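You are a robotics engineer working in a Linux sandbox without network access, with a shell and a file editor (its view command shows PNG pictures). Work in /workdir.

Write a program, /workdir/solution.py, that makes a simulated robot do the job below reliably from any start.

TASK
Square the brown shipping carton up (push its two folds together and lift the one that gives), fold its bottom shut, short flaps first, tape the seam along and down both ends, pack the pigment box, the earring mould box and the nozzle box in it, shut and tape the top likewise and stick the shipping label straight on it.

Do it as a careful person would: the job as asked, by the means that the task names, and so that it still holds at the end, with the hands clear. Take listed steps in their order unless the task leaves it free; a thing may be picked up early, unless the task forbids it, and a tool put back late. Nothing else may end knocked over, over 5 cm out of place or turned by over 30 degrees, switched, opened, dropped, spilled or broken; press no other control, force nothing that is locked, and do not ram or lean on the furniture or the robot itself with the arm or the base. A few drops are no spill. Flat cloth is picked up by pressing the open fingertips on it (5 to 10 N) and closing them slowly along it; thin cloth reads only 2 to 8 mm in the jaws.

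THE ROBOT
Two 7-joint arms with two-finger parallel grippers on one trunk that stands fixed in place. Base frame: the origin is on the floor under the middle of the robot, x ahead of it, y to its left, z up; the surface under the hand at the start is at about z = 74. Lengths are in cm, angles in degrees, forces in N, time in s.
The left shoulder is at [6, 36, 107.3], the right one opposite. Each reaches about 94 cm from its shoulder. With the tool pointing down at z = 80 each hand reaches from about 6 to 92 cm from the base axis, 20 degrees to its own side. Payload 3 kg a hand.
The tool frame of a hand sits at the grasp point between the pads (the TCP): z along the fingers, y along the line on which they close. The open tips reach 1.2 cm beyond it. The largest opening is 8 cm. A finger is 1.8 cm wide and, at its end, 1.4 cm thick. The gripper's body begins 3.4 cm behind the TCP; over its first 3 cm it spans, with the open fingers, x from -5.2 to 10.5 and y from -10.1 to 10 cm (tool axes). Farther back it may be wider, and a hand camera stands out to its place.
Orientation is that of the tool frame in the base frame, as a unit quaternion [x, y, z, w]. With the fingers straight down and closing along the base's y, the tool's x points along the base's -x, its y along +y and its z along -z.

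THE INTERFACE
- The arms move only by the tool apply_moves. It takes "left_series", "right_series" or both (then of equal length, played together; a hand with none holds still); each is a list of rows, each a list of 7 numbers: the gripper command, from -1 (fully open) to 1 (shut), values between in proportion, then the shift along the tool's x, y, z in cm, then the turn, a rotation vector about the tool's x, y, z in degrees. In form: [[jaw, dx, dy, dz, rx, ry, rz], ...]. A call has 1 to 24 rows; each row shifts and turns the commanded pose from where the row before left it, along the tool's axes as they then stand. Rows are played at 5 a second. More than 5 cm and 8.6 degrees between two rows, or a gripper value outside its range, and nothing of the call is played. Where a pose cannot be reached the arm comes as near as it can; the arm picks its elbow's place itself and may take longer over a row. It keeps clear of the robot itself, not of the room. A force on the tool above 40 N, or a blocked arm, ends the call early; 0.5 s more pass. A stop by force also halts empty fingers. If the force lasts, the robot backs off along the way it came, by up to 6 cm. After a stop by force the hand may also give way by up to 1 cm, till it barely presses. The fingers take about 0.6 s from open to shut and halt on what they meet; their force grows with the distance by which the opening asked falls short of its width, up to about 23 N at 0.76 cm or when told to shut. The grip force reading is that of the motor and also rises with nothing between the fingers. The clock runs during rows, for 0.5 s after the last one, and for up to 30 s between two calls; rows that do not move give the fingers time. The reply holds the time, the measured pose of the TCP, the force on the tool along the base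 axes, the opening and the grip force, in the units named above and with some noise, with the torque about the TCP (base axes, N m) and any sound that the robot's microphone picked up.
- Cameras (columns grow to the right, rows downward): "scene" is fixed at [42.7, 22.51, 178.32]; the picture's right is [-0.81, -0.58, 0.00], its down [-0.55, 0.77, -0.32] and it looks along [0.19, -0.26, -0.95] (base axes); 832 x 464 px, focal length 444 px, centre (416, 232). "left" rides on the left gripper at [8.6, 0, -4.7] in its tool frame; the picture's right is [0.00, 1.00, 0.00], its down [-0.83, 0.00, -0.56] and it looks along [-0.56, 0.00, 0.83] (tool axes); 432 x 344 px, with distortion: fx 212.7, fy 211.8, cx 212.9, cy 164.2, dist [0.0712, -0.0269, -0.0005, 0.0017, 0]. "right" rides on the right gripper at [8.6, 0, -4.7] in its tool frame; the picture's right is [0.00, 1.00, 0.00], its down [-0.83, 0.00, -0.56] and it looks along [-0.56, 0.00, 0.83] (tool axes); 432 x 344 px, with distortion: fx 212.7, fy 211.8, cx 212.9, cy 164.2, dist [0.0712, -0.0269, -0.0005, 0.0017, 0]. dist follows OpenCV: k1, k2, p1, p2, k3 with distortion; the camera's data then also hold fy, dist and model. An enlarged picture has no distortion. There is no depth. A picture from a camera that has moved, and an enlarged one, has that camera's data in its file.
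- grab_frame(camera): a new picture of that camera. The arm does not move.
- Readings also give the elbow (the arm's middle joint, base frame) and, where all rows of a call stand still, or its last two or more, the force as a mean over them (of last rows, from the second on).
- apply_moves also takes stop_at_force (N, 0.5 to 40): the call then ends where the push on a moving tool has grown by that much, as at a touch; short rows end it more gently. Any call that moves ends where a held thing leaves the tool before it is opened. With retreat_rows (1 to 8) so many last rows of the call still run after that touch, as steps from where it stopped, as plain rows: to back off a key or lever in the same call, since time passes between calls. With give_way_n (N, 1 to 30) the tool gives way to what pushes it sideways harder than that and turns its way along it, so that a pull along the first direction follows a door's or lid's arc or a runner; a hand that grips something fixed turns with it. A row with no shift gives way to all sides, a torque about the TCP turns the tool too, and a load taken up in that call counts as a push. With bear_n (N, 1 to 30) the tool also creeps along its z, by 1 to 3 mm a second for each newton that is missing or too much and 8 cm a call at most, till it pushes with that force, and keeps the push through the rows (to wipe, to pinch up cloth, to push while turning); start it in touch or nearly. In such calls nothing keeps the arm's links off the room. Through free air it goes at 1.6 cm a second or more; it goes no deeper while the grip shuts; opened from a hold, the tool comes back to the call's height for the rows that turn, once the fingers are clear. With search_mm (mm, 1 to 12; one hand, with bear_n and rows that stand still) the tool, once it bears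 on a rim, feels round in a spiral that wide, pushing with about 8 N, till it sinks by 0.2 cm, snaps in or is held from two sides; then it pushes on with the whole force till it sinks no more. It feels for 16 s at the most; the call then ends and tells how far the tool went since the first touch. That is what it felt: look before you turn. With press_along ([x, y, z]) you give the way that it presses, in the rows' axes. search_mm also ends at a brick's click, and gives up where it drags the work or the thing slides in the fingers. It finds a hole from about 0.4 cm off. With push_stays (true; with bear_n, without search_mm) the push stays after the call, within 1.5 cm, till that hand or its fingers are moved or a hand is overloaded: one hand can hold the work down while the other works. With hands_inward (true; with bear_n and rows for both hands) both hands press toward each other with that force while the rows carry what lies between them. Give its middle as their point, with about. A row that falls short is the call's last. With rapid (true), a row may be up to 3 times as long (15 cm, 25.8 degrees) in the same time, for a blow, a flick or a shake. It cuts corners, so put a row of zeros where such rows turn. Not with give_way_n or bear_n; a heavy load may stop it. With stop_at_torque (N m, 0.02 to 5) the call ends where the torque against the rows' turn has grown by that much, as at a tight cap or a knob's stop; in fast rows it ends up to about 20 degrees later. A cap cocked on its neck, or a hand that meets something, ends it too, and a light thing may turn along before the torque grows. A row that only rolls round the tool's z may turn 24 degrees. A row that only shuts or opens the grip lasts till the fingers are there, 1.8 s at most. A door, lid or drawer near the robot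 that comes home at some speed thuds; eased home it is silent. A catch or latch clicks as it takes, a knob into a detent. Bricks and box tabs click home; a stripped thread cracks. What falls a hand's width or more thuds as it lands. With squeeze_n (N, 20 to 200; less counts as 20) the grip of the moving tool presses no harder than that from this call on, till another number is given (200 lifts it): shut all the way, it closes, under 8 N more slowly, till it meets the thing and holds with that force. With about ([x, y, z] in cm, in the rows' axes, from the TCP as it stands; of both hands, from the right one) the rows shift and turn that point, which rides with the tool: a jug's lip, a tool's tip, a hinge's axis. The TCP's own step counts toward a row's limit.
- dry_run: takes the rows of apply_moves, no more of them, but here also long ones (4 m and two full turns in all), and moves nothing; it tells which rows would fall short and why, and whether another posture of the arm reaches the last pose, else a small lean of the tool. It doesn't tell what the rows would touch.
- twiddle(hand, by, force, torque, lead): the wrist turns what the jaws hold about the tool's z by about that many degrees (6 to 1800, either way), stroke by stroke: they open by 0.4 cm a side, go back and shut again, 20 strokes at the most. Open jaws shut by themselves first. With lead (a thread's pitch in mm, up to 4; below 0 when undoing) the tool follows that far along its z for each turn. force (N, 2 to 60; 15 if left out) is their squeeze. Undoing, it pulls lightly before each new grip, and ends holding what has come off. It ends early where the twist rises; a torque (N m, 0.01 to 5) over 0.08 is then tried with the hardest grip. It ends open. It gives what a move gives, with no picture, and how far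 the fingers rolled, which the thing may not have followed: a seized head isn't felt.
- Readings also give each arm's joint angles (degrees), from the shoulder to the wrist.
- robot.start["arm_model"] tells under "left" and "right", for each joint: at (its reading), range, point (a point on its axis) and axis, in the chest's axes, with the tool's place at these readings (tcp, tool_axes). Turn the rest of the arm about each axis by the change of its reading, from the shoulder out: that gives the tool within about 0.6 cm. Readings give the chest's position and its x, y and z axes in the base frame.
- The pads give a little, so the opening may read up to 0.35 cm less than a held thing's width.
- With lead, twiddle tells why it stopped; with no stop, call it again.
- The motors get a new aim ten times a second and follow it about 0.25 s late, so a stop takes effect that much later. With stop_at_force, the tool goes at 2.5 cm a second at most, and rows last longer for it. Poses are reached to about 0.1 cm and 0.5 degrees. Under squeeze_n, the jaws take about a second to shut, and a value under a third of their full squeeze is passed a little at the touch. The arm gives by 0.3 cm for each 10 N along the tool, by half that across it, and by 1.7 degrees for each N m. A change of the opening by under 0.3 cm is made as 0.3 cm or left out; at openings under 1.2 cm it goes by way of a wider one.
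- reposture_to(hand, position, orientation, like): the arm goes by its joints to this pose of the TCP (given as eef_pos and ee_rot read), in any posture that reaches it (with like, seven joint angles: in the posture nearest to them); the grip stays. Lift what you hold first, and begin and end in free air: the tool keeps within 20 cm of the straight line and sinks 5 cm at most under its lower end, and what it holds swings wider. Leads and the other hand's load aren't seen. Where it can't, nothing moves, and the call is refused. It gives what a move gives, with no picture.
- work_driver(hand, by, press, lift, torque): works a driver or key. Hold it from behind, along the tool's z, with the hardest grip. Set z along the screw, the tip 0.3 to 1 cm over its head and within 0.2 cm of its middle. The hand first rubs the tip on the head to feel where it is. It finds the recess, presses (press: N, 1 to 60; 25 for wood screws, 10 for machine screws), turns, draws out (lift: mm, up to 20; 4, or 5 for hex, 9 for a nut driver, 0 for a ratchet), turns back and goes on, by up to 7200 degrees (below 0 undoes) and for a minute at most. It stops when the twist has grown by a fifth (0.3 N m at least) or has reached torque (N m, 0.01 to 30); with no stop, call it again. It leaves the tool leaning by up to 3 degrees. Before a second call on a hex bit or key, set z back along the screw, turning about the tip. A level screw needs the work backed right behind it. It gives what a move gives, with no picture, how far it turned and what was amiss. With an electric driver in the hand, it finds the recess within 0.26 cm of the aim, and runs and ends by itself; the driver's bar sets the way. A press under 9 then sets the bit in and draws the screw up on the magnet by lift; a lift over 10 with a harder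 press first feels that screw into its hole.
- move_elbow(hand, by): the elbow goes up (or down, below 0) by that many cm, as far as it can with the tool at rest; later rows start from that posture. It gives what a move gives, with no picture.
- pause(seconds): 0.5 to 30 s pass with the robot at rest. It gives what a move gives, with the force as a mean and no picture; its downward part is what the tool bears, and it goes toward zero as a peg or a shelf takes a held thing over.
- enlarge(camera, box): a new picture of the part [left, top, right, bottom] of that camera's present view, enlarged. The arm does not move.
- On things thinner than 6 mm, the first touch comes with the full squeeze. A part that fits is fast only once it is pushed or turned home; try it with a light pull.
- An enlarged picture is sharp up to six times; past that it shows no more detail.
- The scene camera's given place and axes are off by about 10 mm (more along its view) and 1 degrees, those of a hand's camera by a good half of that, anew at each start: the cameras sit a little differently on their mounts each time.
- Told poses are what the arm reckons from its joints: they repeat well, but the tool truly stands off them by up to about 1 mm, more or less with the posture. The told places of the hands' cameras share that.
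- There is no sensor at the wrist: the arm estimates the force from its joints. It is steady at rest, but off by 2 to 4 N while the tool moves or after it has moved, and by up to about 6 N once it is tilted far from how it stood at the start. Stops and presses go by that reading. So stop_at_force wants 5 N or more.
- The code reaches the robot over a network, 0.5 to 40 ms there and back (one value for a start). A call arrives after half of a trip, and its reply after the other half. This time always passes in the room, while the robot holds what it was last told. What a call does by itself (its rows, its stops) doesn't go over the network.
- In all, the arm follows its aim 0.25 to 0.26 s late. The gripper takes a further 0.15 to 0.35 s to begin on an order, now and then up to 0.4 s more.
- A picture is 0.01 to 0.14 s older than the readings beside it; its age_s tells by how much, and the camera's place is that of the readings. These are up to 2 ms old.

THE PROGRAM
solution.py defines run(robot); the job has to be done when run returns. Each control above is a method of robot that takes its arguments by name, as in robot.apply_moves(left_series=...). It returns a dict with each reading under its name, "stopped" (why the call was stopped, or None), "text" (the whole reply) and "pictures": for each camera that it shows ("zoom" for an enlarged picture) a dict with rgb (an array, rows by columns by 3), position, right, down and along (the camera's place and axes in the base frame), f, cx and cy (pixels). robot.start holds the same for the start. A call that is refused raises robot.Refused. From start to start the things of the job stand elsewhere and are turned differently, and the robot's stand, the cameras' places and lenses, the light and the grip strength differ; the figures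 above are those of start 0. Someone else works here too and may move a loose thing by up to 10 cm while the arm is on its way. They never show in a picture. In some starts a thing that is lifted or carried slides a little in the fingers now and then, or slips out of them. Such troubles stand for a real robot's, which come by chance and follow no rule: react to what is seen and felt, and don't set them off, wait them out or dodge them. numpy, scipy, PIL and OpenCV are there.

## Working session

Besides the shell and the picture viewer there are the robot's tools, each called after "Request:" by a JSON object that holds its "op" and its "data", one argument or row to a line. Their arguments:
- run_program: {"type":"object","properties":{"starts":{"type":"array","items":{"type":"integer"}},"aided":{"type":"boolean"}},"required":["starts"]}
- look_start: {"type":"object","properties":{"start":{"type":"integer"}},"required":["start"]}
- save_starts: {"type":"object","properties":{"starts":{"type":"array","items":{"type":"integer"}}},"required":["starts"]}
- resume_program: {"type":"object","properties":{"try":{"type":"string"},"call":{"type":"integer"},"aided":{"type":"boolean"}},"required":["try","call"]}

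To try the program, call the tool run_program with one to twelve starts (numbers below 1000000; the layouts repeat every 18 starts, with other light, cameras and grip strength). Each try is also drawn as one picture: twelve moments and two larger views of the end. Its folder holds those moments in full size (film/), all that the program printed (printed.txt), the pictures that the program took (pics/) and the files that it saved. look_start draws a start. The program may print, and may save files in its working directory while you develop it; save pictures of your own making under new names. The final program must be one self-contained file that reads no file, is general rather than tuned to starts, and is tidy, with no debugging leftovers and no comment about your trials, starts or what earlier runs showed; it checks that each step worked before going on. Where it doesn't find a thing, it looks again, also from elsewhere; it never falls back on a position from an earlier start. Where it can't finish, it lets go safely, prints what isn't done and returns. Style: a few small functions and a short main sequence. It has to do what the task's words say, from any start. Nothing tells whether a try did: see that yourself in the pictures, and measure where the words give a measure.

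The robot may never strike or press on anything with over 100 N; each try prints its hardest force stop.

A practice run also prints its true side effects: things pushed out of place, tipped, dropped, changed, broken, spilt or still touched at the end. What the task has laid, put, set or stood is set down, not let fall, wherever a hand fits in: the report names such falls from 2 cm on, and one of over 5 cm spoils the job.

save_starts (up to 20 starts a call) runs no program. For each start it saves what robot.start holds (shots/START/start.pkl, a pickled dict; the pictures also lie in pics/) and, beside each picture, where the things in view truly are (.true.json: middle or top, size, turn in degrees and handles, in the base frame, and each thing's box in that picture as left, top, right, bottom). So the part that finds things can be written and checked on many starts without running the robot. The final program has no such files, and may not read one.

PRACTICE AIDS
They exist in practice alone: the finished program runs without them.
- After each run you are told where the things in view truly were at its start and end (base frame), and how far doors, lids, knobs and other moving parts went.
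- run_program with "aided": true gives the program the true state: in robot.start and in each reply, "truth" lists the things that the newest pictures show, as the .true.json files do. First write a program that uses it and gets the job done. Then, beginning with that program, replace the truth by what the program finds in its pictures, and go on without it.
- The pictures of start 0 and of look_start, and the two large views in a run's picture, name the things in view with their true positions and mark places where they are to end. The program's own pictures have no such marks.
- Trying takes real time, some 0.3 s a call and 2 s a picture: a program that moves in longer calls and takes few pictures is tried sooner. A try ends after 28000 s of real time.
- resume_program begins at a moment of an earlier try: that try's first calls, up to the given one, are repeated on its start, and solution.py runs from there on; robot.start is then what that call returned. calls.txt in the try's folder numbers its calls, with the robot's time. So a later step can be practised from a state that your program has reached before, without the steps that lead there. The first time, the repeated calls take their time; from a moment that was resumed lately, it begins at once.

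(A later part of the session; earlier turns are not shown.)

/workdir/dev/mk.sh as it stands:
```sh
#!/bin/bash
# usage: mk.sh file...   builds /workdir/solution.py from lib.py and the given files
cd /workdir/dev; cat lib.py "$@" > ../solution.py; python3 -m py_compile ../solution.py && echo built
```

```bash
cd /workdir && ls && wc -l src/*.py solution.py && cat src/mk.sh && cat src/70_pack.py
```

```text
__pycache__
dev
log.txt
pics
runs
shots
solution.py
src
src_bak15
start0
   192 src/10_geometry.py
   127 src/20_motion.py
   288 src/30_vision.py
    98 src/40_bench.py
   296 src/50_steps.py
   231 src/60_tape.py
   216 src/70_pack.py
    60 src/90_main.py
  1620 solution.py
  3128 total
#!/bin/bash
# mk.sh            : final build
# mk.sh 'python'   : dev build with hooks and that line appended
cd /workdir/src; cat [0-9]*.py > ../solution.py
if [ $# -gt 0 ]; then cat ../dev/hook.py >> ../solution.py; echo "$1" >> ../solution.py; fi
python3 -m py_compile ../solution.py && wc -l ../solution.py; python3 -m pyflakes ../solution.py 2>/dev/null | grep -v "unused\|redefinition" | head


# ---------------------------------------------------------------------- packing and labelling

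def grasps(box):
    """Ways (hand, pose) to take the box by the top of its sides, the upright ones first, with the fingers off the table."""
    _, width, height = np.ptp(box.parts()[0], axis=0)
    for lean, hand, side in itertools.product((0, 8, 14, 20, 30), HANDS[::-1], (box.axes[0], -box.axes[0])):
        axes = turned(lean * unit(np.cross(Z, SHOULDER[hand] - box.at))) @ leaning(side)
        tips = height - 0.65 - width / 2 * abs(axes[2, 1])
        if tips - (width / 2 + 2.4) * abs(axes[2, 1]) > 0.35:
            yield hand, touching(box.at + tips * Z, axes, width + 2)


def drags(box):
    """Ways (hand, pose) to put the fingertips on top of a box that is too far off to be gripped."""
    for hand in HANDS:
        axes = leaning(heading(bearing(box.at - SHOULDER[hand])), -35)
        yield hand, touching(box.at + (box.parts()[0][:, 2].max() - 0.3) * Z, axes, 1, TIP_EDGE)


def plan_reach(bench, box, ways, spots=()):
    """Where the carton should stand (here or on one of the spots) for a hand to get at the box, and the best way."""
    carton, things, options = bench.carton, bench.obstacles(), []
    for spot in sorted([carton.at, *spots], key=lambda spot: np.linalg.norm(spot - carton.at)):
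        place = np.r_[spot[:2], min(carton.place[2], bearing(spot - SHOULDER['right']) + 12), carton.place[3:]]
        cloud = bench.obstacles(*carton.solids(place), but=box)
        free = things.query(np.linspace(carton.at, spot, 5)[1:] + 2 * Z)[0].min() - 12 if any(spot - carton.at) else np.inf
        for hand, pose in ways(box):
            reach = min(spare_reach(arm, Pose(spot + ahead * carton.axes[0] + 15 * Z, leaning(X), 4))
                        for arm, ahead in ((hand, 5), ('right', -11))) - 1
            options.append((min(free, reach, access(cloud, hand, pose)), place[:3], hand, pose))
    return choose(options, lambda option: option[0], 0.7)[1:]


def reach_for(bench, box, ways):
    """Move the carton aside if need be and bring a hand to the box in one of these ways; gives the way taken."""
    arms = bench.arms
    spots = [bench.first_middle + [dx, dy, 0] for dx in (-3, 1) for dy in range(-20, 21, 5)]
    bring(bench, plan_reach(bench, box, ways, spots)[0])
    hand, planned = plan_reach(bench, box, ways)[1:]
    bench.park(*set(HANDS) - {hand})
    arms.travel(**{hand: above(hand, planned, 11)})
    bench.confirm(box, hand)
    pose = min((pose for _, pose in ways(box)), key=lambda pose: np.linalg.norm(pose.axes - planned.axes))
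    arms.move(**{hand: [above(hand, pose, 8), shifted(pose, 2 * Z)]})
    arms.move(0.7, 1, **{hand: pose})
    return hand, pose


def take_box(bench, box):
    """Grip the box; gives the hand, and how far the box hangs below its TCP."""
    bench.look(box, 'scene')
    if max(itertools.starmap(spare_reach, grasps(box))) < 0.3:
        hand, pose = reach_for(bench, box, drags)
        pull = 5.5 * heading(bearing(SHOULDER[hand] - box.at))
        bench.arms.move(0.7, **{hand: [shifted(pose, pull), shifted(pose, pull + 2 * Z)]})
        box.place[:2] += pull[:2]
        bench.find(box)
    hand, grasp = reach_for(bench, box, grasps)
    require(bench.arms.grip(hand, 0, squeeze_n=20) > 2, f'the {box.name} is not in the fingers')
    return hand, np.max((box.solids()[0] - grasp.at) @ grasp.axes[:, 2])


def lower_into(bench, hand, end, hang):
    """Carry the held box just over the flaps and set it down at one end of the carton, or as low as the hand gets."""
    arms, carton = bench.arms, bench.carton
    start, high, low = carton.axes @ (arms.aim[hand].at - carton.at), 18.7 + hang, max(DEEPEST, bench.filled[end] + hang)

    def at(ahead, aside, up, gap=0):
        return Pose(carton.at + np.array([ahead, aside, up]) @ carton.axes, leaning(-end * carton.axes[0]), gap)
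    beside = at(*(16 * start[:2] / abs(start[:2]).max()), high)
    arms.move(3, 1, **{hand: [above(hand, arms.aim[hand], high - start[2]), drawn_in(hand, beside)]})
    arms.settle(hand)
    bench.look(carton, *CAMERAS)
    width = arms.pose(hand).gap
    require(width > 2, 'the box has slipped out')
    arms.move(3, **{hand: [at(*np.clip(start[:2], -3.5, 3.5), high), at(2.5 * end, 0, 14), at(3.5 * end, 0, low + 1.3)]})
    arms.move(0.6, 2, **{hand: at(4.7 * end, 0, low)})
    arms.grip(hand, width + 1.2)
    arms.move(2, 1, **{hand: [at(2.5 * end, 0, up, width + 1.2) for up in (10, 24)]})


def seen_inside(bench, box, camera):
    floor = bench.carton.at + np.mgrid[-9:10, -6:7, 4:5].T @ bench.carton.axes
    return np.nansum(bench.view(camera, box).shows(box.colour, floor)) > 8


def pack(bench, name, end):
    """Put the box at the near (-1) or far (1) end of the carton."""
    box = next(box for box in bench.boxes if box.name == name)
    bench.park(*HANDS)
    if seen_inside(bench, box, 'scene'):
        print(f'The {name} lies in the carton, but may have fallen there.')
    else:
        hand, hang = take_box(bench, box)
        lower_into(bench, hand, end, hang)
        require(seen_inside(bench, box, hand), f'the {name} is not seen in the carton')
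    bench.watch(far=0, near=0)
    bench.filled[end] += box.parts()[0][:, 2].max()
    bench.boxes.remove(box)


def label_hand(tip, toward, pitch, gap, swing, roll=0):
    """The jaws on both faces of a label that points that way and down, with the wrist swung aside."""
    axes = frame(cos(pitch) * toward - sin(pitch) * Z, np.cross(Z, toward))
    return touching(tip - 0.6 * abs(sin(swing)) * axes[:, 2], axes @ turned(swing * Y) @ turned(roll * Z), gap)


def bend_left_wrist(arms, poses):
    """Go to one of these poses in free air with the wrist bent sideways, so that the tool can lie flat."""
    for pose in poses:
        with contextlib.suppress(arms.robot.Refused):
            return arms.reposture('left', pose, [15, 10, 15, 120, -65 * np.sign(left_bend(pose)), 50, -20])
    raise Trouble('the left wrist does not get into place')


def label_spot(carton, way, ahead, up):
    """A point over the left flap, from the middle of the label, which is laid away from the robot (1) or toward it."""
    return rim(carton) + np.array([way * (ahead - 2.5), 3.5, CARD / 2 + up]) @ carton.axes


def push_out(bench):
    """Push the shut carton away from the robot if the arms would be cramped in labelling it."""
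    arms, carton = bench.arms, bench.carton
    by = 54 - np.linalg.norm((carton.at - SHOULDER['right'])[:2])

    def behind(ahead, up):
        return touching(rim(carton) + (ahead - LONG / 2 - CARD) * carton.axes[0] + up * Z, leaning(carton.axes[0]), 8, TIP + 0.9 * X)
    if by > 5:
        arms.travel(left=behind(-2, 10))
        bench.confirm(carton, *CAMERAS)
        arms.move(1.5, left=[behind(-2, -2.5), behind(by, -2.5), behind(by - 2, 3)])
        carton.place[:2] += by * carton.axes[0, :2]
        bench.watch()


def peel_label(bench):
    """Pinch the end that overhangs the feeder and peel the label off, in a grip in which it can be laid, too."""
    arms, carton, label, cloud = bench.arms, bench.carton, bench.label, bench.obstacles(but=bench.label)
    push_out(bench)
    bench.find(label, 15)

    def at(ahead, up, gap, *grip):
        return label_hand(label.at + (ahead - 3.4) * label.axes[0] + (7.5 + up) * Z, label.axes[0], 50, gap, *grip)

    def room(option):
        way, swing = option
        taking, laying = at(0, 0, 3, swing), label_hand(label_spot(carton, way, -3, 2), way * carton.axes[0], 50, 0, swing)
        distance = np.linalg.norm(wrist_of(taking) - SHOULDER['left'])
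        return min(distance - 32, (abs(left_bend(taking)) - 35) / 5, margin(cloud, left=[taking, laying]) - 1)
    way, swing = choose([(1, 0), (1, -15), (1, 15), (1, -30), (1, 30), (-1, 55)], room)
    grip = swing, 0 if left_bend(at(0, 0, 3, swing)) > 0 else 180
    turn_to(bench, min(carton.place[2], 18, 25 - way * swing))
    bench.park(*HANDS)
    bend_left_wrist(arms, [at(ahead, up, 3.2, *grip) for ahead in (10, 15, 5) for up in (25, 20)])
    arms.move(hold=1, left=at(1, 12, 3.2, *grip))
    require(bench.look(label, 'left', within=3), 'the label is not seen on the feeder')
    arms.move(2, left=[at(-2, 4, 3.2, *grip), at(-2, 0.4, 3.2, *grip)])
    arms.move(0.6, 2, left=[at(0.3, 0.2, 3.2, *grip), at(0.6, 1.2, 2, *grip)])
    bench.label_grip, bench.waiting_gap['left'] = (way, grip), 0
    arms.grip('left', 0, squeeze_n=200)
    arms.move(0.5, left=[at(0.3, 3, 0, *grip), at(1, 6, 0, *grip), at(3, 14, 0, *grip)])
    arms.move(left=at(4, 18, 0, *grip))
    arms.reposture('left', bench.parked('left'), UPRIGHT)


def take_label(bench):
    bench.park(*HANDS)
    if bench.label_grip is None or bench.look(bench.label, 'scene', within=1):
        peel_label(bench)
    require(not bench.look(bench.label, 'scene', within=1), 'the label stayed on the feeder')


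def presser(carton, way, ahead, up, back=0):
    """A fingertip of the right hand over the label."""
    axes = leaning(heading(carton.place[2] - 90 + 55 * way), 28)
    return touching(label_spot(carton, way, ahead, up), axes, 8, TIP + [0.9, 4.7 * way, back])


def lay_label(bench):
    """Lay the label along the left flap; the right hand holds it down while the left lets go."""
    arms, carton, (way, grip) = bench.arms, bench.carton, bench.label_grip

    def giver(ahead, up, pitch, gap=0):
        return label_hand(label_spot(carton, way, ahead, up), way * carton.axes[0], pitch, gap, *grip)
    bench.watch()
    arms.move(right=viewpoint(rim(carton), -carton.axes[1], 45, 40))
    bend_left_wrist(arms, [giver(-1.6, 22, pitch) for pitch in (35, 50, 42, 58)])
    arms.move(hold=1, left=giver(-1.6, 8, 35))
    bench.confirm(carton, 'right', 'scene')
    arms.move(0.6, 2, left=[giver(-1.6, 5.7, 35), giver(-2.4, 4.2, 40), giver(-2.9, 2.7, 45), giver(-3.2, 1.7, 50)])
    arms.move(right=[shifted(presser(carton, way, 4, 0, back), -aside * carton.axes[1]) for back, aside in ((12, 10), (6, 0), (2, 0))])
    arms.move(0.5, 2, right=presser(carton, way, 4, -0.6))
    arms.grip('left', 1.3)
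    bench.waiting_gap['left'] = 8
    arms.move(0.5, left=[giver(-5, 2.1, 50, 1.3), giver(-8, 4.2, 50, 1.3)])
    arms.move(left=[shifted(giver(-8, up, 50, 1.3), aside * carton.axes[1]) for aside, up in ((14, 7), (20, 16))])


def stick_label(bench):
    """Lay the label, unless it lies already, and dab it down from end to end."""
    arms, carton, (way, _) = bench.arms, bench.carton, bench.label_grip
    if bench.waiting_gap['left']:
        arms.travel(right=presser(carton, way, 4, 5))
    else:
        lay_label(bench)
    arms.move(0.6, right=[presser(carton, way, ahead, up) for ahead in np.linspace(4, -4, 7) for up in (0.8, -0.5, -0.5, 0.8)])


def check_label(bench):
    carton, (way, _) = bench.carton, bench.label_grip
    bench.watch()
    label = Thing('label', 'white', cuboid(*LABEL, 10.55, 10.45), [*label_spot(carton, way, 0, 0)[:2], carton.place[2]])
    require(bench.look(label, *CAMERAS, within=4), 'the label is not seen on the carton')
    require(abs(label.place[2] - carton.place[2]) < 6, 'the label is not straight')
```

```bash
cd /workdir && cat src/90_main.py && cat dev/sum.py && cat dev/wally.py
```

```text
# ----------------------------------------------------------------------------------- the job

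def put_down(arms):
    """Lower what a hand holds until it rests on something, and open the fingers."""
    for hand, pose in arms.aim.items():
        if arms.holds(hand) and arms.grip(hand, 0) > 1.2:
            with contextlib.suppress(Trouble):
                arms.move(1, stop_at_force=8, **{hand: shifted(pose, (TABLE + 2 - pose.at[2]) * Z)})
            arms.grip(hand, arms.pose(hand).gap + 1.5)


def back_off(arms):
    arms.move(1, **{hand: shifted(pose, -2 * pose.axes[:, 2]) for hand, pose in arms.aim.items()})


def let_go(bench):
    bench.arms.settle(*HANDS)
    for action, arguments in ((put_down, [bench.arms]), (back_off, [bench.arms]), (bench.park, HANDS)):
        try:
            action(*arguments)
        except Exception as trouble:
            print('While letting go:', trouble)


def attempt(bench, title, step, *arguments):
    for number in range(TRIES):
        try:
            if number and step is not survey:
                bench.watch()
            step(bench, *arguments)
            return True
        except Exception as trouble:
            print(f'Trying to {title}: {trouble}')
            let_go(bench)
    return False


def shutting(end):
    return [(f'open the long {end} flaps out', spread_long_flaps)] * (end == 'bottom') + [
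        (f'fold the far {end} flap', fold_short_flap, 'far'), (f'fold the near {end} flap', fold_short_flap, 'near'),
        (f'fold the long {end} flaps', fold_long_flaps), (f'tape the {end}', tape_seam),
        ('put the tape gun back', put_gun_back)]


STEPS = [('find the things', survey), ('square the carton up', square_up), ('stand it up', stand_on_top_flaps),
         ('turn it lengthwise', bring_to_work_place), *shutting('bottom'), ('turn it over', turn_over),
         ('open the long top flaps out', spread_long_flaps), ('pack the pigment box', pack, 'pigment box', -1),
         ('pack the earring mould box', pack, 'earring mould box', 1), ('pack the nozzle box', pack, 'nozzle box', -1),
         ('bring the carton back', bring_to_work_place), *shutting('top'),
         ('take the label', take_label), ('stick the label on', stick_label), ('see it sit straight', check_label)]


def run(robot):
    bench = Bench(robot)
    undone = list(itertools.dropwhile(lambda step: attempt(bench, *step), STEPS))
    bench.waiting_gap['left'] = 8
    let_go(bench)
    print('Not done: ' + ', '.join(step[0] for step in undone) if undone else 'Done.')
"""sum.py RUNPREFIX... : the notable lines of the logs"""
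import sys, glob, re
for pre in sys.argv[1:]:
  for f in sorted(glob.glob(f'/workdir/runs/{pre}*/log.txt')):
    print('#####', f.split('/')[-2]); head = ''; places = []
    for l in open(f):
        l = l.rstrip(); show = False
        if l.startswith('=='): head = l; continue
        if l.startswith('     roller'): continue
        m = re.match(r'  L\d+ (.*?) q([\d.]+) (\[.*?\]) err (\[.*?\])?', l)
        if m:
            e = [float(x) for x in m[4][1:-1].split()] if m[4] else [0, 0, 0]
            show = (float(m[2]) < 0.6 and not (m[1] == 'label' and float(m[2]) < .3)) or (max(map(abs, e[:2])) > (1.2 if 'label f' in l else 0.6) or abs(e[2]) > 3.5) and not re.match(r'  L[12] ', l) and float(m[2]) > .3
            if m[1] == 'carton':
                p = [int(x) for x in m[3][1:-1].split()][:3]
                if not places or max(abs(a - b) for a, b in zip(p, places[-1][1])) > 3: places.append((head.split()[1], p))
        elif ' grip q' in l:
            a, b = [[float(x) for x in t.split()] for t in re.findall(r'\[(.*?)\]', l)] + [[0, 0, 0]] * ('true [' not in l); show = max(abs(x - y) for x, y in zip(a, b)) > .5 or float(re.search(r'q([\d.]+)', l)[1]) < .6
        elif l.startswith('   .'):
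            F = [sum(float(x) ** 2 for x in t.split()) ** .5 for t in re.findall(r'[lr]\[(.*?)\]', l)]
            show = max(F, default=0) > 19 or 'stopped' in l or 'thud' in l or 'held back' in l or ('reach' in l and 'travel:' not in l) or 'crack' in l
        elif l.startswith('  inside'): show = 2 < float(l.split()[-1]) < 16
        else: show = True
        if show:
            if head and head != globals().get('shown'): print(head); shown = head
            print(re.sub(r' out of reach, approached as far as the arm can: row \d+|\(1 is at the shoulder\)|\(the readings are from after the stop\)|; the commanded.*', '', l)[:210])
    print('carton', ' '.join(f'{s}:{p}' for s, p in places).replace(', ', ','))
import sys,glob,json,re,numpy as np,collections,itertools
sys.path.insert(0,'dev'); from kin import ARM
A=ARM['left']
C=np.array([(x,y,z) for x in(-2.5,2.5) for y in(-10.2,10.2) for z in(-3.4,-10)]+[(11.5,y,-7) for y in(-2.2,2.2)]+[(0,y,1.2) for y in (-5.4,5.4)])
def ymax(q):
    p,R,pts,ax=A.fk(np.array(q,float))
    return max((p+C@R.T)[:,1].max(), (pts[2:,1]+7).max(), (pts[3]+np.outer([-6,6],ax[3]))[:,1].max()+6, (pts[5]+np.outer([-8,8],ax[5]))[:,1].max()+5)
res=collections.defaultdict(list)
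for d in sorted(set(sum([glob.glob(f'runs/{p}*') for p in sys.argv[1:]],[]))):
    try: fm=[v for k,v in json.load(open(d+'/state01.json'))['places'].items() if 'label' in k][0]
    except Exception: continue
    heads=[(int(l.split('call')[1].split()[0]),l.split()[1]) for l in open(d+'/log.txt') if l.startswith('==')]
    last=None
    for l in open(d+'/joints.txt'):
        w=l.split('|')[0].split(); q=np.array(w[2:9],float); n=int(w[0])
        step=[s for c,s in heads if c<n][-1]
        if last is not None and abs(q-last).max()>3:
            y=max(ymax(last+t*(q-last)) for t in (np.linspace(0,1,9) if 'repost' in w[1] else [1]))
            key='parked' if np.linalg.norm(A.fk(q)[0]-[32,52,108])<3 else step+' '+w[1].split(':')[0]
            res[key].append((y-fm[1],y,d[5:],n))
        last=q
for k,v in sorted(res.items(),key=lambda kv:-max(kv[1])[0])[:16]: print(k,'%.1f y %.1f %s %d'%max(v))
```

Request:
{"op": "run_program", "data": {
  "starts": [320,325,323,316,324,312,321,319,315],
  "aided": true
}}

```text
start 320: the program ran to its end; ended at 1001 s after 602 calls; force stops 0; side effects: pigment box was let fall 3 cm into its place; earring mould box was let fall 2 cm into its place; picture: runs/124_start320/film.png
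truly, at the start (base frame, cm): brown shipping carton middle [63.2, -21.3, 74.2], turned -108.0 degrees; pigment box middle [82.6, -34.3, 75.7], turned 45.0 degrees; brown shipping carton inside top [58.9, -19.9, 81.3], turned -108.0 degrees; earring mould box middle [77.8, -49.0, 75.5], turned 125.0 degrees; nozzle box middle [86.5, -12.1, 75.4], turned -35.0 degrees; shipping label middle [71.4, 24.3, 81.5], turned -67.0 degrees; brown shipping carton back bottom flap middle [50.7, -32.0, 75.1], turned to 0.0 degrees (shut 90.0, open 0.0); brown shipping carton back wall middle [58.9, -34.6, 75.1], turned to 178.0 degrees (shut 90.0, open 0.0); brown shipping carton front bottom flap middle [55.0, -18.7, 74.2], turned to 0.0 degrees (shut 90.0, open 0.0); red tape gun middle [69.0, 6.6, 76.9], turned 11.0 degrees; brown shipping carton back top flap middle [67.2, -37.3, 75.1], turned to 0.0 degrees (shut 90.0, open 0.0); brown shipping carton left bottom flap middle [56.2, -15.9, 74.8], turned to 0.0 degrees (shut 90.0, open 0.0); brown shipping carton left wall middle [64.1, -18.4, 74.8], turned to 2.0 degrees (shut 90.0, open 0.0); brown shipping carton front top flap middle [71.4, -23.9, 74.2], turned to 0.0 degrees (shut 90.0, open 0.0); brown shipping carton left top flap middle [72.0, -20.9, 74.8], turned to 0.0 degrees (shut 90.0, open 0.0); label feeder middle [74.7, 25.8, 77.7], turned -67.0 degrees
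truly, at the end (base frame, cm): brown shipping carton middle [55.1, -13.6, 79.2], turned 22.0 degrees; shipping label middle [54.5, -17.7, 84.5], turned -68.0 degrees; brown shipping carton left top flap middle [51.8, -22.5, 83.9], turned to 89.9 degrees (shut 90.0, open 0.0); brown shipping carton left wall middle [48.6, -24.0, 79.2], turned to 88.4 degrees (shut 90.0, open 0.0)
truly, parts that move: brown shipping carton back bottom flap turns from 90 (shut) to 0 (open) degrees: 0 at the start, -94.6 to 90.8 on the way, 90 at the end; brown shipping carton back wall turns from 90 (shut) to 0 (open) degrees: 178 at the start, 45 to 178 on the way, 91.6 at the end; brown shipping carton front bottom flap turns from 90 (shut) to 0 (open) degrees: 0 at the start, -95.3 to 90.3 on the way, 90 at the end; brown shipping carton back top flap turns from 90 (shut) to 0 (open) degrees: 0 at the start, -94.6 to 90.7 on the way, 90.2 at the end; brown shipping carton left bottom flap turns from 90 (shut) to 0 (open) degrees: 0 at the start, 0 to 109.4 on the way, 89.7 at the end; brown shipping carton left wall turns from 90 (shut) to 0 (open) degrees: 2 at the start, 2 to 135 on the way, 88.4 at the end; brown shipping carton front top flap turns from 90 (shut) to 0 (open) degrees: 0 at the start, -94.4 to 90.3 on the way, 90.3 at the end; brown shipping carton left top flap turns from 90 (shut) to 0 (open) degrees: 0 at the start, -0.2 to 109.9 on the way, 89.9 at the end
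Trying to pack the earring mould box: the earring mould box is not in the fingers
FINISHED 598

start 325: the program ran to its end; ended at 1068 s after 658 calls; force stops 0; side effects: pigment box was let fall 2 cm into its place; picture: runs/124_start325/film.png
truly, at the start (base frame, cm): brown shipping carton middle [35.9, -17.2, 74.2], turned -73.0 degrees; pigment box middle [60.6, -15.7, 75.7], turned -90.0 degrees; brown shipping carton inside top [31.6, -18.5, 81.3], turned -73.0 degrees; earring mould box middle [62.2, -27.9, 75.5], turned -140.0 degrees; nozzle box middle [56.8, -7.1, 75.4], turned -175.0 degrees; shipping label middle [39.1, 32.7, 81.5], turned -78.0 degrees; red tape gun middle [44.1, 11.6, 76.9], turned -4.0 degrees; brown shipping carton back wall middle [40.1, -30.5, 75.1], turned to 178.0 degrees (shut 90.0, open 0.0); brown shipping carton back top flap middle [48.3, -27.9, 75.1], turned to 0.0 degrees (shut 90.0, open 0.0); brown shipping carton left top flap middle [42.8, -11.8, 74.8], turned to 0.0 degrees (shut 90.0, open 0.0); brown shipping carton back bottom flap middle [31.8, -33.1, 75.1], turned to 0.0 degrees (shut 90.0, open 0.0); brown shipping carton front top flap middle [44.1, -14.6, 74.2], turned to 0.0 degrees (shut 90.0, open 0.0); label feeder middle [42.6, 33.5, 77.7], turned -78.0 degrees; brown shipping carton left wall middle [35.0, -14.3, 74.8], turned to 2.0 degrees (shut 90.0, open 0.0); brown shipping carton front bottom flap middle [27.6, -19.8, 74.2], turned to 0.0 degrees (shut 90.0, open 0.0); brown shipping carton left bottom flap middle [27.1, -16.8, 74.8], turned to 0.0 degrees (shut 90.0, open 0.0)
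truly, at the end (base frame, cm): brown shipping carton middle [52.8, -8.1, 79.2], turned 18.0 degrees; shipping label middle [56.4, -10.9, 84.6], turned 107.0 degrees; label feeder middle [42.6, 33.5, 77.7], turned -78.0 degrees
truly, parts that move: brown shipping carton back wall turns from 90 (shut) to 0 (open) degrees: 178 at the start, 45 to 178 on the way, 91.4 at the end; brown shipping carton back top flap turns from 90 (shut) to 0 (open) degrees: 0 at the start, -96.5 to 90.8 on the way, 90.2 at the end; brown shipping carton left top flap turns from 90 (shut) to 0 (open) degrees: 0 at the start, 0 to 109.6 on the way, 89.9 at the end; brown shipping carton back bottom flap turns from 90 (shut) to 0 (open) degrees: 0 at the start, -95.7 to 90.8 on the way, 90 at the end; brown shipping carton front top flap turns from 90 (shut) to 0 (open) degrees: 0 at the start, -95.2 to 90.3 on the way, 90.2 at the end; brown shipping carton left wall turns from 90 (shut) to 0 (open) degrees: 2 at the start, 2 to 135 on the way, 88.6 at the end; brown shipping carton front bottom flap turns from 90 (shut) to 0 (open) degrees: 0 at the start, -95.3 to 90.3 on the way, 90 at the end; brown shipping carton left bottom flap turns from 90 (shut) to 0 (open) degrees: 0 at the start, 0 to 111.2 on the way, 89.7 at the end
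FINISHED 653

start 323: the program ran to its end; ended at 980 s after 649 calls; force stops 0; side effects: pigment box was let fall 3 cm into its place; picture: runs/124_start323/film.png
truly, at the start (base frame, cm): brown shipping carton middle [44.0, 2.7, 74.2], turned -83.0 degrees; pigment box middle [69.3, -3.6, 75.7], turned -138.0 degrees; brown shipping carton inside top [39.6, 2.1, 81.3], turned -83.0 degrees; earring mould box middle [67.7, -19.6, 75.5], turned 143.0 degrees; nozzle box middle [64.1, 10.1, 75.4], turned 170.0 degrees; shipping label middle [48.6, 42.5, 81.5], turned -94.0 degrees; brown shipping carton back top flap middle [54.3, -10.2, 75.1], turned to 0.0 degrees (shut 90.0, open 0.0); brown shipping carton back wall middle [45.7, -11.2, 75.1], turned to 178.0 degrees (shut 90.0, open 0.0); label feeder middle [52.1, 42.2, 77.7], turned -94.0 degrees; red tape gun middle [59.4, 26.0, 76.9], turned -5.0 degrees; brown shipping carton back bottom flap middle [37.1, -12.3, 75.1], turned to 0.0 degrees (shut 90.0, open 0.0); brown shipping carton front top flap middle [52.6, 3.7, 74.2], turned to 0.0 degrees (shut 90.0, open 0.0); brown shipping carton left top flap middle [51.8, 6.7, 74.8], turned to 0.0 degrees (shut 90.0, open 0.0); leaflet middle [88.5, -3.3, 87.3], turned -85.0 degrees; brown shipping carton left wall middle [43.6, 5.7, 74.8], turned to 2.0 degrees (shut 90.0, open 0.0); brown shipping carton front bottom flap middle [35.4, 1.6, 74.2], turned to 0.0 degrees (shut 90.0, open 0.0)
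truly, at the end (base frame, cm): brown shipping carton middle [49.6, -9.8, 79.2], turned 18.0 degrees; shipping label middle [48.6, 42.5, 81.5], turned -94.0 degrees; label feeder middle [52.1, 42.2, 77.7], turned -94.0 degrees; brown shipping carton left top flap middle [45.6, -18.5, 83.9], turned to 90.0 degrees (shut 90.0, open 0.0); brown shipping carton left wall middle [42.3, -19.7, 79.2], turned to 88.0 degrees (shut 90.0, open 0.0)
truly, parts that move: brown shipping carton back top flap turns from 90 (shut) to 0 (open) degrees: 0 at the start, -94.8 to 90.7 on the way, 90.3 at the end; brown shipping carton back wall turns from 90 (shut) to 0 (open) degrees: 178 at the start, 45 to 178 on the way, 92 at the end; brown shipping carton back bottom flap turns from 90 (shut) to 0 (open) degrees: 0 at the start, -95.5 to 90.7 on the way, 90 at the end; brown shipping carton front top flap turns from 90 (shut) to 0 (open) degrees: 0 at the start, -95.3 to 90.3 on the way, 90.3 at the end; brown shipping carton left top flap turns from 90 (shut) to 0 (open) degrees: 0 at the start, -0.4 to 108.8 on the way, 90 at the end; brown shipping carton left wall turns from 90 (shut) to 0 (open) degrees: 2 at the start, 2 to 135 on the way, 88 at the end; brown shipping carton front bottom flap turns from 90 (shut) to 0 (open) degrees: 0 at the start, -95.1 to 90.3 on the way, 90 at the end; brown shipping carton left bottom flap turns from 90 (shut) to 0 (open) degrees: 0 at the start, 0 to 110.3 on the way, 89.7 at the end
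Trying to take the label: the left wrist does not get into place
Trying to take the label: the left wrist does not get into place
Trying to take the label: the left wrist does not get into place
Trying to take the label: the left wrist does not get into place
Trying to take the label: the left wrist does not get into place
FAILED take the label

start 316: the program ran to its end; ended at 1053 s after 635 calls; force stops 0; side effects: pigment box was let fall 2 cm into its place; picture: runs/124_start316/film.png
truly, at the start (base frame, cm): brown shipping carton middle [52.1, -30.2, 74.2], turned -55.0 degrees; pigment box middle [58.7, -9.2, 75.7], turned 148.0 degrees; brown shipping carton inside top [48.4, -32.8, 81.3], turned -55.0 degrees; earring mould box middle [75.0, -18.8, 75.5], turned 60.0 degrees; nozzle box middle [71.9, -3.8, 75.4], turned 155.0 degrees; shipping label middle [58.4, 27.6, 81.5], turned -94.0 degrees; brown shipping carton back bottom flap middle [53.1, -46.6, 75.1], turned to 0.0 degrees (shut 90.0, open 0.0); brown shipping carton back wall middle [60.2, -41.6, 75.1], turned to 178.0 degrees (shut 90.0, open 0.0); brown shipping carton back top flap middle [67.2, -36.6, 75.1], turned to 0.0 degrees (shut 90.0, open 0.0); brown shipping carton front bottom flap middle [45.0, -35.2, 74.2], turned to 0.0 degrees (shut 90.0, open 0.0); brown shipping carton left bottom flap middle [43.6, -32.5, 74.8], turned to 0.0 degrees (shut 90.0, open 0.0); brown shipping carton left wall middle [50.3, -27.8, 74.8], turned to 2.0 degrees (shut 90.0, open 0.0); red tape gun middle [57.0, 11.0, 76.9], turned -2.0 degrees; brown shipping carton front top flap middle [59.1, -25.2, 74.2], turned to 0.0 degrees (shut 90.0, open 0.0); brown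 shipping carton left top flap middle [57.1, -23.0, 74.8], turned to 0.0 degrees (shut 90.0, open 0.0); label feeder middle [62.0, 27.4, 77.7], turned -94.0 degrees
truly, at the end (base frame, cm): brown shipping carton middle [57.1, -11.0, 79.2], turned 17.0 degrees; shipping label middle [55.6, -15.5, 84.5], turned -73.0 degrees
truly, parts that move: brown shipping carton back bottom flap turns from 90 (shut) to 0 (open) degrees: 0 at the start, -95.5 to 90.8 on the way, 90 at the end; brown shipping carton back wall turns from 90 (shut) to 0 (open) degrees: 178 at the start, 45 to 178 on the way, 91.1 at the end; brown shipping carton back top flap turns from 90 (shut) to 0 (open) degrees: 0 at the start, -93.4 to 90.7 on the way, 90.2 at the end; brown shipping carton front bottom flap turns from 90 (shut) to 0 (open) degrees: 0 at the start, -94.6 to 90.3 on the way, 90 at the end; brown shipping carton left bottom flap turns from 90 (shut) to 0 (open) degrees: 0 at the start, 0 to 110 on the way, 89.7 at the end; brown shipping carton left wall turns from 90 (shut) to 0 (open) degrees: 2 at the start, 2 to 135 on the way, 88.9 at the end; brown shipping carton front top flap turns from 90 (shut) to 0 (open) degrees: 0 at the start, -94.3 to 90.3 on the way, 90.3 at the end; brown shipping carton left top flap turns from 90 (shut) to 0 (open) degrees: 0 at the start, -0.4 to 107.7 on the way, 89.9 at the end
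Trying to square the carton up: the carton is not square
FINISHED 628

start 324: the program ran to its end; ended at 1027 s after 620 calls; force stops 0; side effects: none; picture: runs/124_start324/film.png
truly, at the start (base frame, cm): brown shipping carton middle [59.3, -1.7, 74.2], turned -77.0 degrees; pigment box middle [82.2, -18.5, 75.7], turned 136.0 degrees; brown shipping carton inside top [55.0, -2.7, 81.3], turned -77.0 degrees; earring mould box middle [79.6, -34.5, 75.5], turned -104.0 degrees; nozzle box middle [77.2, 0.9, 75.4], turned -175.0 degrees; shipping label middle [67.2, 40.7, 81.5], turned -118.0 degrees; red tape gun middle [63.8, 21.2, 76.9], turned 4.0 degrees; brown shipping carton back bottom flap middle [54.0, -17.3, 75.1], turned to 0.0 degrees (shut 90.0, open 0.0); brown shipping carton right bottom flap middle [55.0, -20.1, 74.4], turned to -0.0 degrees (shut 90.0, open 0.0); brown shipping carton right wall middle [63.1, -18.3, 74.4], turned to 2.0 degrees (shut 90.0, open 0.0); brown shipping carton back wall middle [62.4, -15.4, 75.1], turned to 178.0 degrees (shut 90.0, open 0.0); label feeder middle [70.3, 39.0, 77.7], turned -118.0 degrees; brown shipping carton left top flap middle [66.7, 3.0, 74.8], turned to 0.0 degrees (shut 90.0, open 0.0); brown shipping carton front bottom flap middle [50.9, -3.6, 74.2], turned to 0.0 degrees (shut 90.0, open 0.0); brown shipping carton left wall middle [58.7, 1.2, 74.8], turned to 2.0 degrees (shut 90.0, open 0.0); brown shipping carton right top flap middle [71.1, -16.5, 74.4], turned to -0.0 degrees (shut 90.0, open 0.0)
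truly, at the end (base frame, cm): brown shipping carton middle [55.8, -10.3, 79.2], turned 23.0 degrees; shipping label middle [55.0, -14.7, 84.5], turned -68.0 degrees
truly, parts that move: brown shipping carton back bottom flap turns from 90 (shut) to 0 (open) degrees: 0 at the start, -95.2 to 90.7 on the way, 90 at the end; brown shipping carton right bottom flap turns from 90 (shut) to 0 (open) degrees: -0 at the start, -0 to 109.6 on the way, 89.7 at the end; brown shipping carton right wall turns from 90 (shut) to 0 (open) degrees: 2 at the start, 2 to 135 on the way, 88.2 at the end; brown shipping carton back wall turns from 90 (shut) to 0 (open) degrees: 178 at the start, 45 to 178 on the way, 91.8 at the end; brown shipping carton left top flap turns from 90 (shut) to 0 (open) degrees: 0 at the start, -0.2 to 109.1 on the way, 89.9 at the end; brown shipping carton front bottom flap turns from 90 (shut) to 0 (open) degrees: 0 at the start, -94.9 to 90.3 on the way, 90 at the end; brown shipping carton left wall turns from 90 (shut) to 0 (open) degrees: 2 at the start, 2 to 135 on the way, 88.2 at the end; brown shipping carton right top flap turns from 90 (shut) to 0 (open) degrees: -0 at the start, -0.3 to 110.4 on the way, 89.9 at the end
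Trying to pack the earring mould box: the earring mould box is not in the fingers
FINISHED 616

start 312: the program ran to its end; ended at 1060 s after 620 calls; force stops 0; side effects: pigment box was let fall 4 cm into its place; picture: runs/124_start312/film.png
truly, at the start (base frame, cm): brown shipping carton middle [67.1, -24.5, 74.2], turned -100.0 degrees; pigment box middle [92.9, -16.8, 75.7], turned 113.0 degrees; brown shipping carton inside top [62.7, -23.8, 81.3], turned -100.0 degrees; earring mould box middle [82.7, -47.7, 75.5], turned 158.0 degrees; nozzle box middle [89.2, -30.9, 75.4], turned 94.0 degrees; shipping label middle [73.4, 26.5, 81.5], turned -77.0 degrees; brown shipping carton back bottom flap middle [56.2, -36.8, 75.1], turned to 0.0 degrees (shut 90.0, open 0.0); brown shipping carton right bottom flap middle [56.1, -39.9, 74.4], turned to -0.0 degrees (shut 90.0, open 0.0); brown shipping carton front bottom flap middle [58.6, -23.0, 74.2], turned to 0.0 degrees (shut 90.0, open 0.0); brown shipping carton left bottom flap middle [59.5, -20.1, 74.8], turned to 0.0 degrees (shut 90.0, open 0.0); brown shipping carton back wall middle [64.7, -38.3, 75.1], turned to 178.0 degrees (shut 90.0, open 0.0); red tape gun middle [79.6, 5.0, 76.9], turned 4.0 degrees; brown shipping carton left wall middle [67.6, -21.6, 74.8], turned to 2.0 degrees (shut 90.0, open 0.0); label feeder middle [76.8, 27.3, 77.7], turned -77.0 degrees; brown shipping carton left top flap middle [75.7, -23.0, 74.8], turned to 0.0 degrees (shut 90.0, open 0.0); brown shipping carton back top flap middle [73.2, -39.8, 75.1], turned to 0.0 degrees (shut 90.0, open 0.0)
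truly, at the end (base frame, cm): brown shipping carton middle [62.4, -10.5, 79.2], turned 10.0 degrees; shipping label middle [60.2, -14.4, 84.6], turned -79.0 degrees
truly, parts that move: brown shipping carton back bottom flap turns from 90 (shut) to 0 (open) degrees: 0 at the start, -95.3 to 90.9 on the way, 90 at the end; brown shipping carton right bottom flap turns from 90 (shut) to 0 (open) degrees: -0 at the start, -0 to 110.5 on the way, 89.7 at the end; brown shipping carton front bottom flap turns from 90 (shut) to 0 (open) degrees: 0 at the start, -95.3 to 90.3 on the way, 90 at the end; brown shipping carton left bottom flap turns from 90 (shut) to 0 (open) degrees: 0 at the start, 0 to 109.3 on the way, 89.7 at the end; brown shipping carton back wall turns from 90 (shut) to 0 (open) degrees: 178 at the start, 45 to 178 on the way, 91.5 at the end; brown shipping carton left wall turns from 90 (shut) to 0 (open) degrees: 2 at the start, 2 to 135 on the way, 88.5 at the end; brown shipping carton left top flap turns from 90 (shut) to 0 (open) degrees: 0 at the start, -0.2 to 110.2 on the way, 89.9 at the end; brown shipping carton back top flap turns from 90 (shut) to 0 (open) degrees: 0 at the start, -94.5 to 90.7 on the way, 90.2 at the end
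Trying to pack the nozzle box: a move was stopped: stopped in row 19 (right hand): the held thing left the tool; the commanded pose is now the measured one
FINISHED 616

start 321: the program ran to its end; ended at 1087 s after 672 calls; force stops 1, the hardest at 40 N; side effects: pigment box was let fall 3 cm into its place; picture: runs/124_start321/film.png
truly, at the start (base frame, cm): brown shipping carton middle [53.9, -3.2, 74.2], turned -112.0 degrees; pigment box middle [74.2, -8.1, 75.7], turned 24.0 degrees; brown shipping carton inside top [49.8, -1.5, 81.3], turned -112.0 degrees; earring mould box middle [69.7, -23.7, 75.5], turned -65.0 degrees; nozzle box middle [74.6, 4.0, 75.4], turned -57.0 degrees; shipping label middle [51.4, 38.5, 81.5], turned -87.0 degrees; red tape gun middle [65.0, 18.4, 76.9], turned -4.0 degrees; brown shipping carton right wall middle [47.6, -19.0, 74.4], turned to 2.0 degrees (shut 90.0, open 0.0); brown shipping carton back top flap middle [56.7, -19.4, 75.1], turned to 0.0 degrees (shut 90.0, open 0.0); brown shipping carton back wall middle [48.7, -16.2, 75.1], turned to 178.0 degrees (shut 90.0, open 0.0); label feeder middle [55.0, 38.7, 77.7], turned -87.0 degrees; brown shipping carton back bottom flap middle [40.7, -12.9, 75.1], turned to 0.0 degrees (shut 90.0, open 0.0); brown shipping carton left bottom flap middle [47.4, 2.7, 74.8], turned to 0.0 degrees (shut 90.0, open 0.0); brown shipping carton left wall middle [55.0, -0.4, 74.8], turned to 2.0 degrees (shut 90.0, open 0.0); brown shipping carton front top flap middle [61.9, -6.4, 74.2], turned to 0.0 degrees (shut 90.0, open 0.0); brown shipping carton front bottom flap middle [45.9, 0.0, 74.2], turned to 0.0 degrees (shut 90.0, open 0.0)
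truly, at the end (base frame, cm): brown shipping carton middle [55.8, -8.9, 79.2], turned 18.0 degrees; shipping label middle [54.6, -13.4, 84.5], turned -74.0 degrees; label feeder middle [55.0, 38.7, 77.7], turned -87.0 degrees
truly, parts that move: brown shipping carton right wall turns from 90 (shut) to 0 (open) degrees: 2 at the start, 2 to 135 on the way, 89 at the end; brown shipping carton back top flap turns from 90 (shut) to 0 (open) degrees: 0 at the start, -95.1 to 90.8 on the way, 90.2 at the end; brown shipping carton back wall turns from 90 (shut) to 0 (open) degrees: 178 at the start, 45 to 178 on the way, 91 at the end; brown shipping carton back bottom flap turns from 90 (shut) to 0 (open) degrees: 0 at the start, -93.5 to 90.8 on the way, 90 at the end; brown shipping carton left bottom flap turns from 90 (shut) to 0 (open) degrees: 0 at the start, 0 to 108.6 on the way, 89.7 at the end; brown shipping carton left wall turns from 90 (shut) to 0 (open) degrees: 2 at the start, 2 to 135 on the way, 89 at the end; brown shipping carton front top flap turns from 90 (shut) to 0 (open) degrees: 0 at the start, -94.7 to 90.3 on the way, 90.2 at the end; brown shipping carton front bottom flap turns from 90 (shut) to 0 (open) degrees: 0 at the start, -95.1 to 90.3 on the way, 90 at the end
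Trying to square the carton up: a move was stopped: stopped in row 24 (right hand): the force on the tool passed its limit at 40 N (the readings are from after the stop); the commanded pose is now the measured one
Trying to pack the nozzle box: a move was stopped: stopped in row 20 (left hand): the held thing left the tool; the commanded pose is now the measured one
Trying to pack the nozzle box: the nozzle box was out of sight
FINISHED 665

start 319: the program ran to its end; ended at 994 s after 613 calls; force stops 0; side effects: none; picture: runs/124_start319/film.png
truly, at the start (base frame, cm): brown shipping carton middle [54.6, -20.7, 74.2], turned -66.0 degrees; pigment box middle [79.3, -19.1, 75.7], turned -82.0 degrees; brown shipping carton inside top [50.5, -22.4, 81.3], turned -66.0 degrees; earring mould box middle [79.3, -44.3, 75.5], turned -103.0 degrees; nozzle box middle [67.6, -1.1, 75.4], turned -71.0 degrees; shipping label middle [60.4, 27.5, 81.5], turned -71.0 degrees; brown shipping carton back bottom flap middle [52.2, -36.9, 75.1], turned to 0.0 degrees (shut 90.0, open 0.0); brown shipping carton front bottom flap middle [46.6, -24.1, 74.2], turned to 0.0 degrees (shut 90.0, open 0.0); brown shipping carton left bottom flap middle [45.8, -21.2, 74.8], turned to 0.0 degrees (shut 90.0, open 0.0); brown shipping carton back wall middle [60.1, -33.5, 75.1], turned to 178.0 degrees (shut 90.0, open 0.0); brown shipping carton left wall middle [53.3, -17.9, 74.8], turned to 2.0 degrees (shut 90.0, open 0.0); brown shipping carton back top flap middle [68.1, -30.0, 75.1], turned to 0.0 degrees (shut 90.0, open 0.0); brown shipping carton front top flap middle [62.5, -17.2, 74.2], turned to 0.0 degrees (shut 90.0, open 0.0); brown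 shipping carton left top flap middle [60.9, -14.6, 74.8], turned to 0.0 degrees (shut 90.0, open 0.0); red tape gun middle [63.6, 12.7, 76.9], turned -2.0 degrees; label feeder middle [63.8, 28.7, 77.7], turned -71.0 degrees
truly, at the end (base frame, cm): brown shipping carton middle [57.5, -10.1, 79.2], turned 11.0 degrees; shipping label middle [56.2, -14.0, 84.5], turned -79.0 degrees
truly, parts that move: brown shipping carton back bottom flap turns from 90 (shut) to 0 (open) degrees: 0 at the start, -94.3 to 90.7 on the way, 90 at the end; brown shipping carton front bottom flap turns from 90 (shut) to 0 (open) degrees: 0 at the start, -95.1 to 90.3 on the way, 90 at the end; brown shipping carton left bottom flap turns from 90 (shut) to 0 (open) degrees: 0 at the start, 0 to 110.4 on the way, 89.7 at the end; brown shipping carton back wall turns from 90 (shut) to 0 (open) degrees: 178 at the start, 45 to 178 on the way, 91.9 at the end; brown shipping carton left wall turns from 90 (shut) to 0 (open) degrees: 2 at the start, 2 to 135 on the way, 88.1 at the end; brown shipping carton back top flap turns from 90 (shut) to 0 (open) degrees: 0 at the start, -95 to 90.6 on the way, 90.2 at the end; brown shipping carton front top flap turns from 90 (shut) to 0 (open) degrees: 0 at the start, -94.9 to 90.3 on the way, 90.3 at the end; brown shipping carton left top flap turns from 90 (shut) to 0 (open) degrees: 0 at the start, 0 to 108.9 on the way, 89.9 at the end
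FINISHED 609

start 315: the program ran to its end; ended at 1003 s after 614 calls; force stops 0; side effects: pigment box was let fall 3 cm into its place; picture: runs/124_start315/film.png
truly, at the start (base frame, cm): brown shipping carton middle [57.6, -15.4, 74.2], turned -102.0 degrees; pigment box middle [77.0, -17.8, 75.7], turned 151.0 degrees; brown shipping carton inside top [53.3, -14.5, 81.3], turned -102.0 degrees; earring mould box middle [80.8, -5.9, 75.5], turned -179.0 degrees; nozzle box middle [68.3, 0.8, 75.4], turned 156.0 degrees; shipping label middle [49.6, 31.8, 81.5], turned -83.0 degrees; brown shipping carton back wall middle [54.8, -29.1, 75.1], turned to 178.0 degrees (shut 90.0, open 0.0); brown shipping carton back top flap middle [63.3, -30.8, 75.1], turned to 0.0 degrees (shut 90.0, open 0.0); brown shipping carton back bottom flap middle [46.4, -27.4, 75.1], turned to 0.0 degrees (shut 90.0, open 0.0); brown shipping carton left wall middle [58.2, -12.4, 74.8], turned to 2.0 degrees (shut 90.0, open 0.0); brown shipping carton front top flap middle [66.1, -17.1, 74.2], turned to 0.0 degrees (shut 90.0, open 0.0); brown shipping carton front bottom flap middle [49.2, -13.6, 74.2], turned to 0.0 degrees (shut 90.0, open 0.0); brown shipping carton left top flap middle [66.3, -14.1, 74.8], turned to 0.0 degrees (shut 90.0, open 0.0); brown shipping carton left bottom flap middle [50.2, -10.8, 74.8], turned to 0.0 degrees (shut 90.0, open 0.0); label feeder middle [53.1, 32.2, 77.7], turned -83.0 degrees; red tape gun middle [63.4, 14.9, 76.9], turned 0.0 degrees
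truly, at the end (base frame, cm): brown shipping carton middle [59.3, -9.1, 79.2], turned -4.0 degrees; shipping label middle [56.8, -12.1, 84.5], turned -95.0 degrees; label feeder middle [53.1, 32.2, 77.7], turned -83.0 degrees
truly, parts that move: brown shipping carton back wall turns from 90 (shut) to 0 (open) degrees: 178 at the start, 45 to 178 on the way, 91.5 at the end; brown shipping carton back top flap turns from 90 (shut) to 0 (open) degrees: 0 at the start, -94 to 90.7 on the way, 90.2 at the end; brown shipping carton back bottom flap turns from 90 (shut) to 0 (open) degrees: 0 at the start, -94.9 to 90.9 on the way, 90 at the end; brown shipping carton left wall turns from 90 (shut) to 0 (open) degrees: 2 at the start, 2 to 135 on the way, 88.5 at the end; brown shipping carton front top flap turns from 90 (shut) to 0 (open) degrees: 0 at the start, -95.1 to 90.3 on the way, 90.2 at the end; brown shipping carton front bottom flap turns from 90 (shut) to 0 (open) degrees: 0 at the start, -94.9 to 90.3 on the way, 90 at the end; brown shipping carton left top flap turns from 90 (shut) to 0 (open) degrees: 0 at the start, 0 to 110.7 on the way, 89.9 at the end; brown shipping carton left bottom flap turns from 90 (shut) to 0 (open) degrees: 0 at the start, 0 to 109.7 on the way, 89.7 at the end
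FINISHED 610
```

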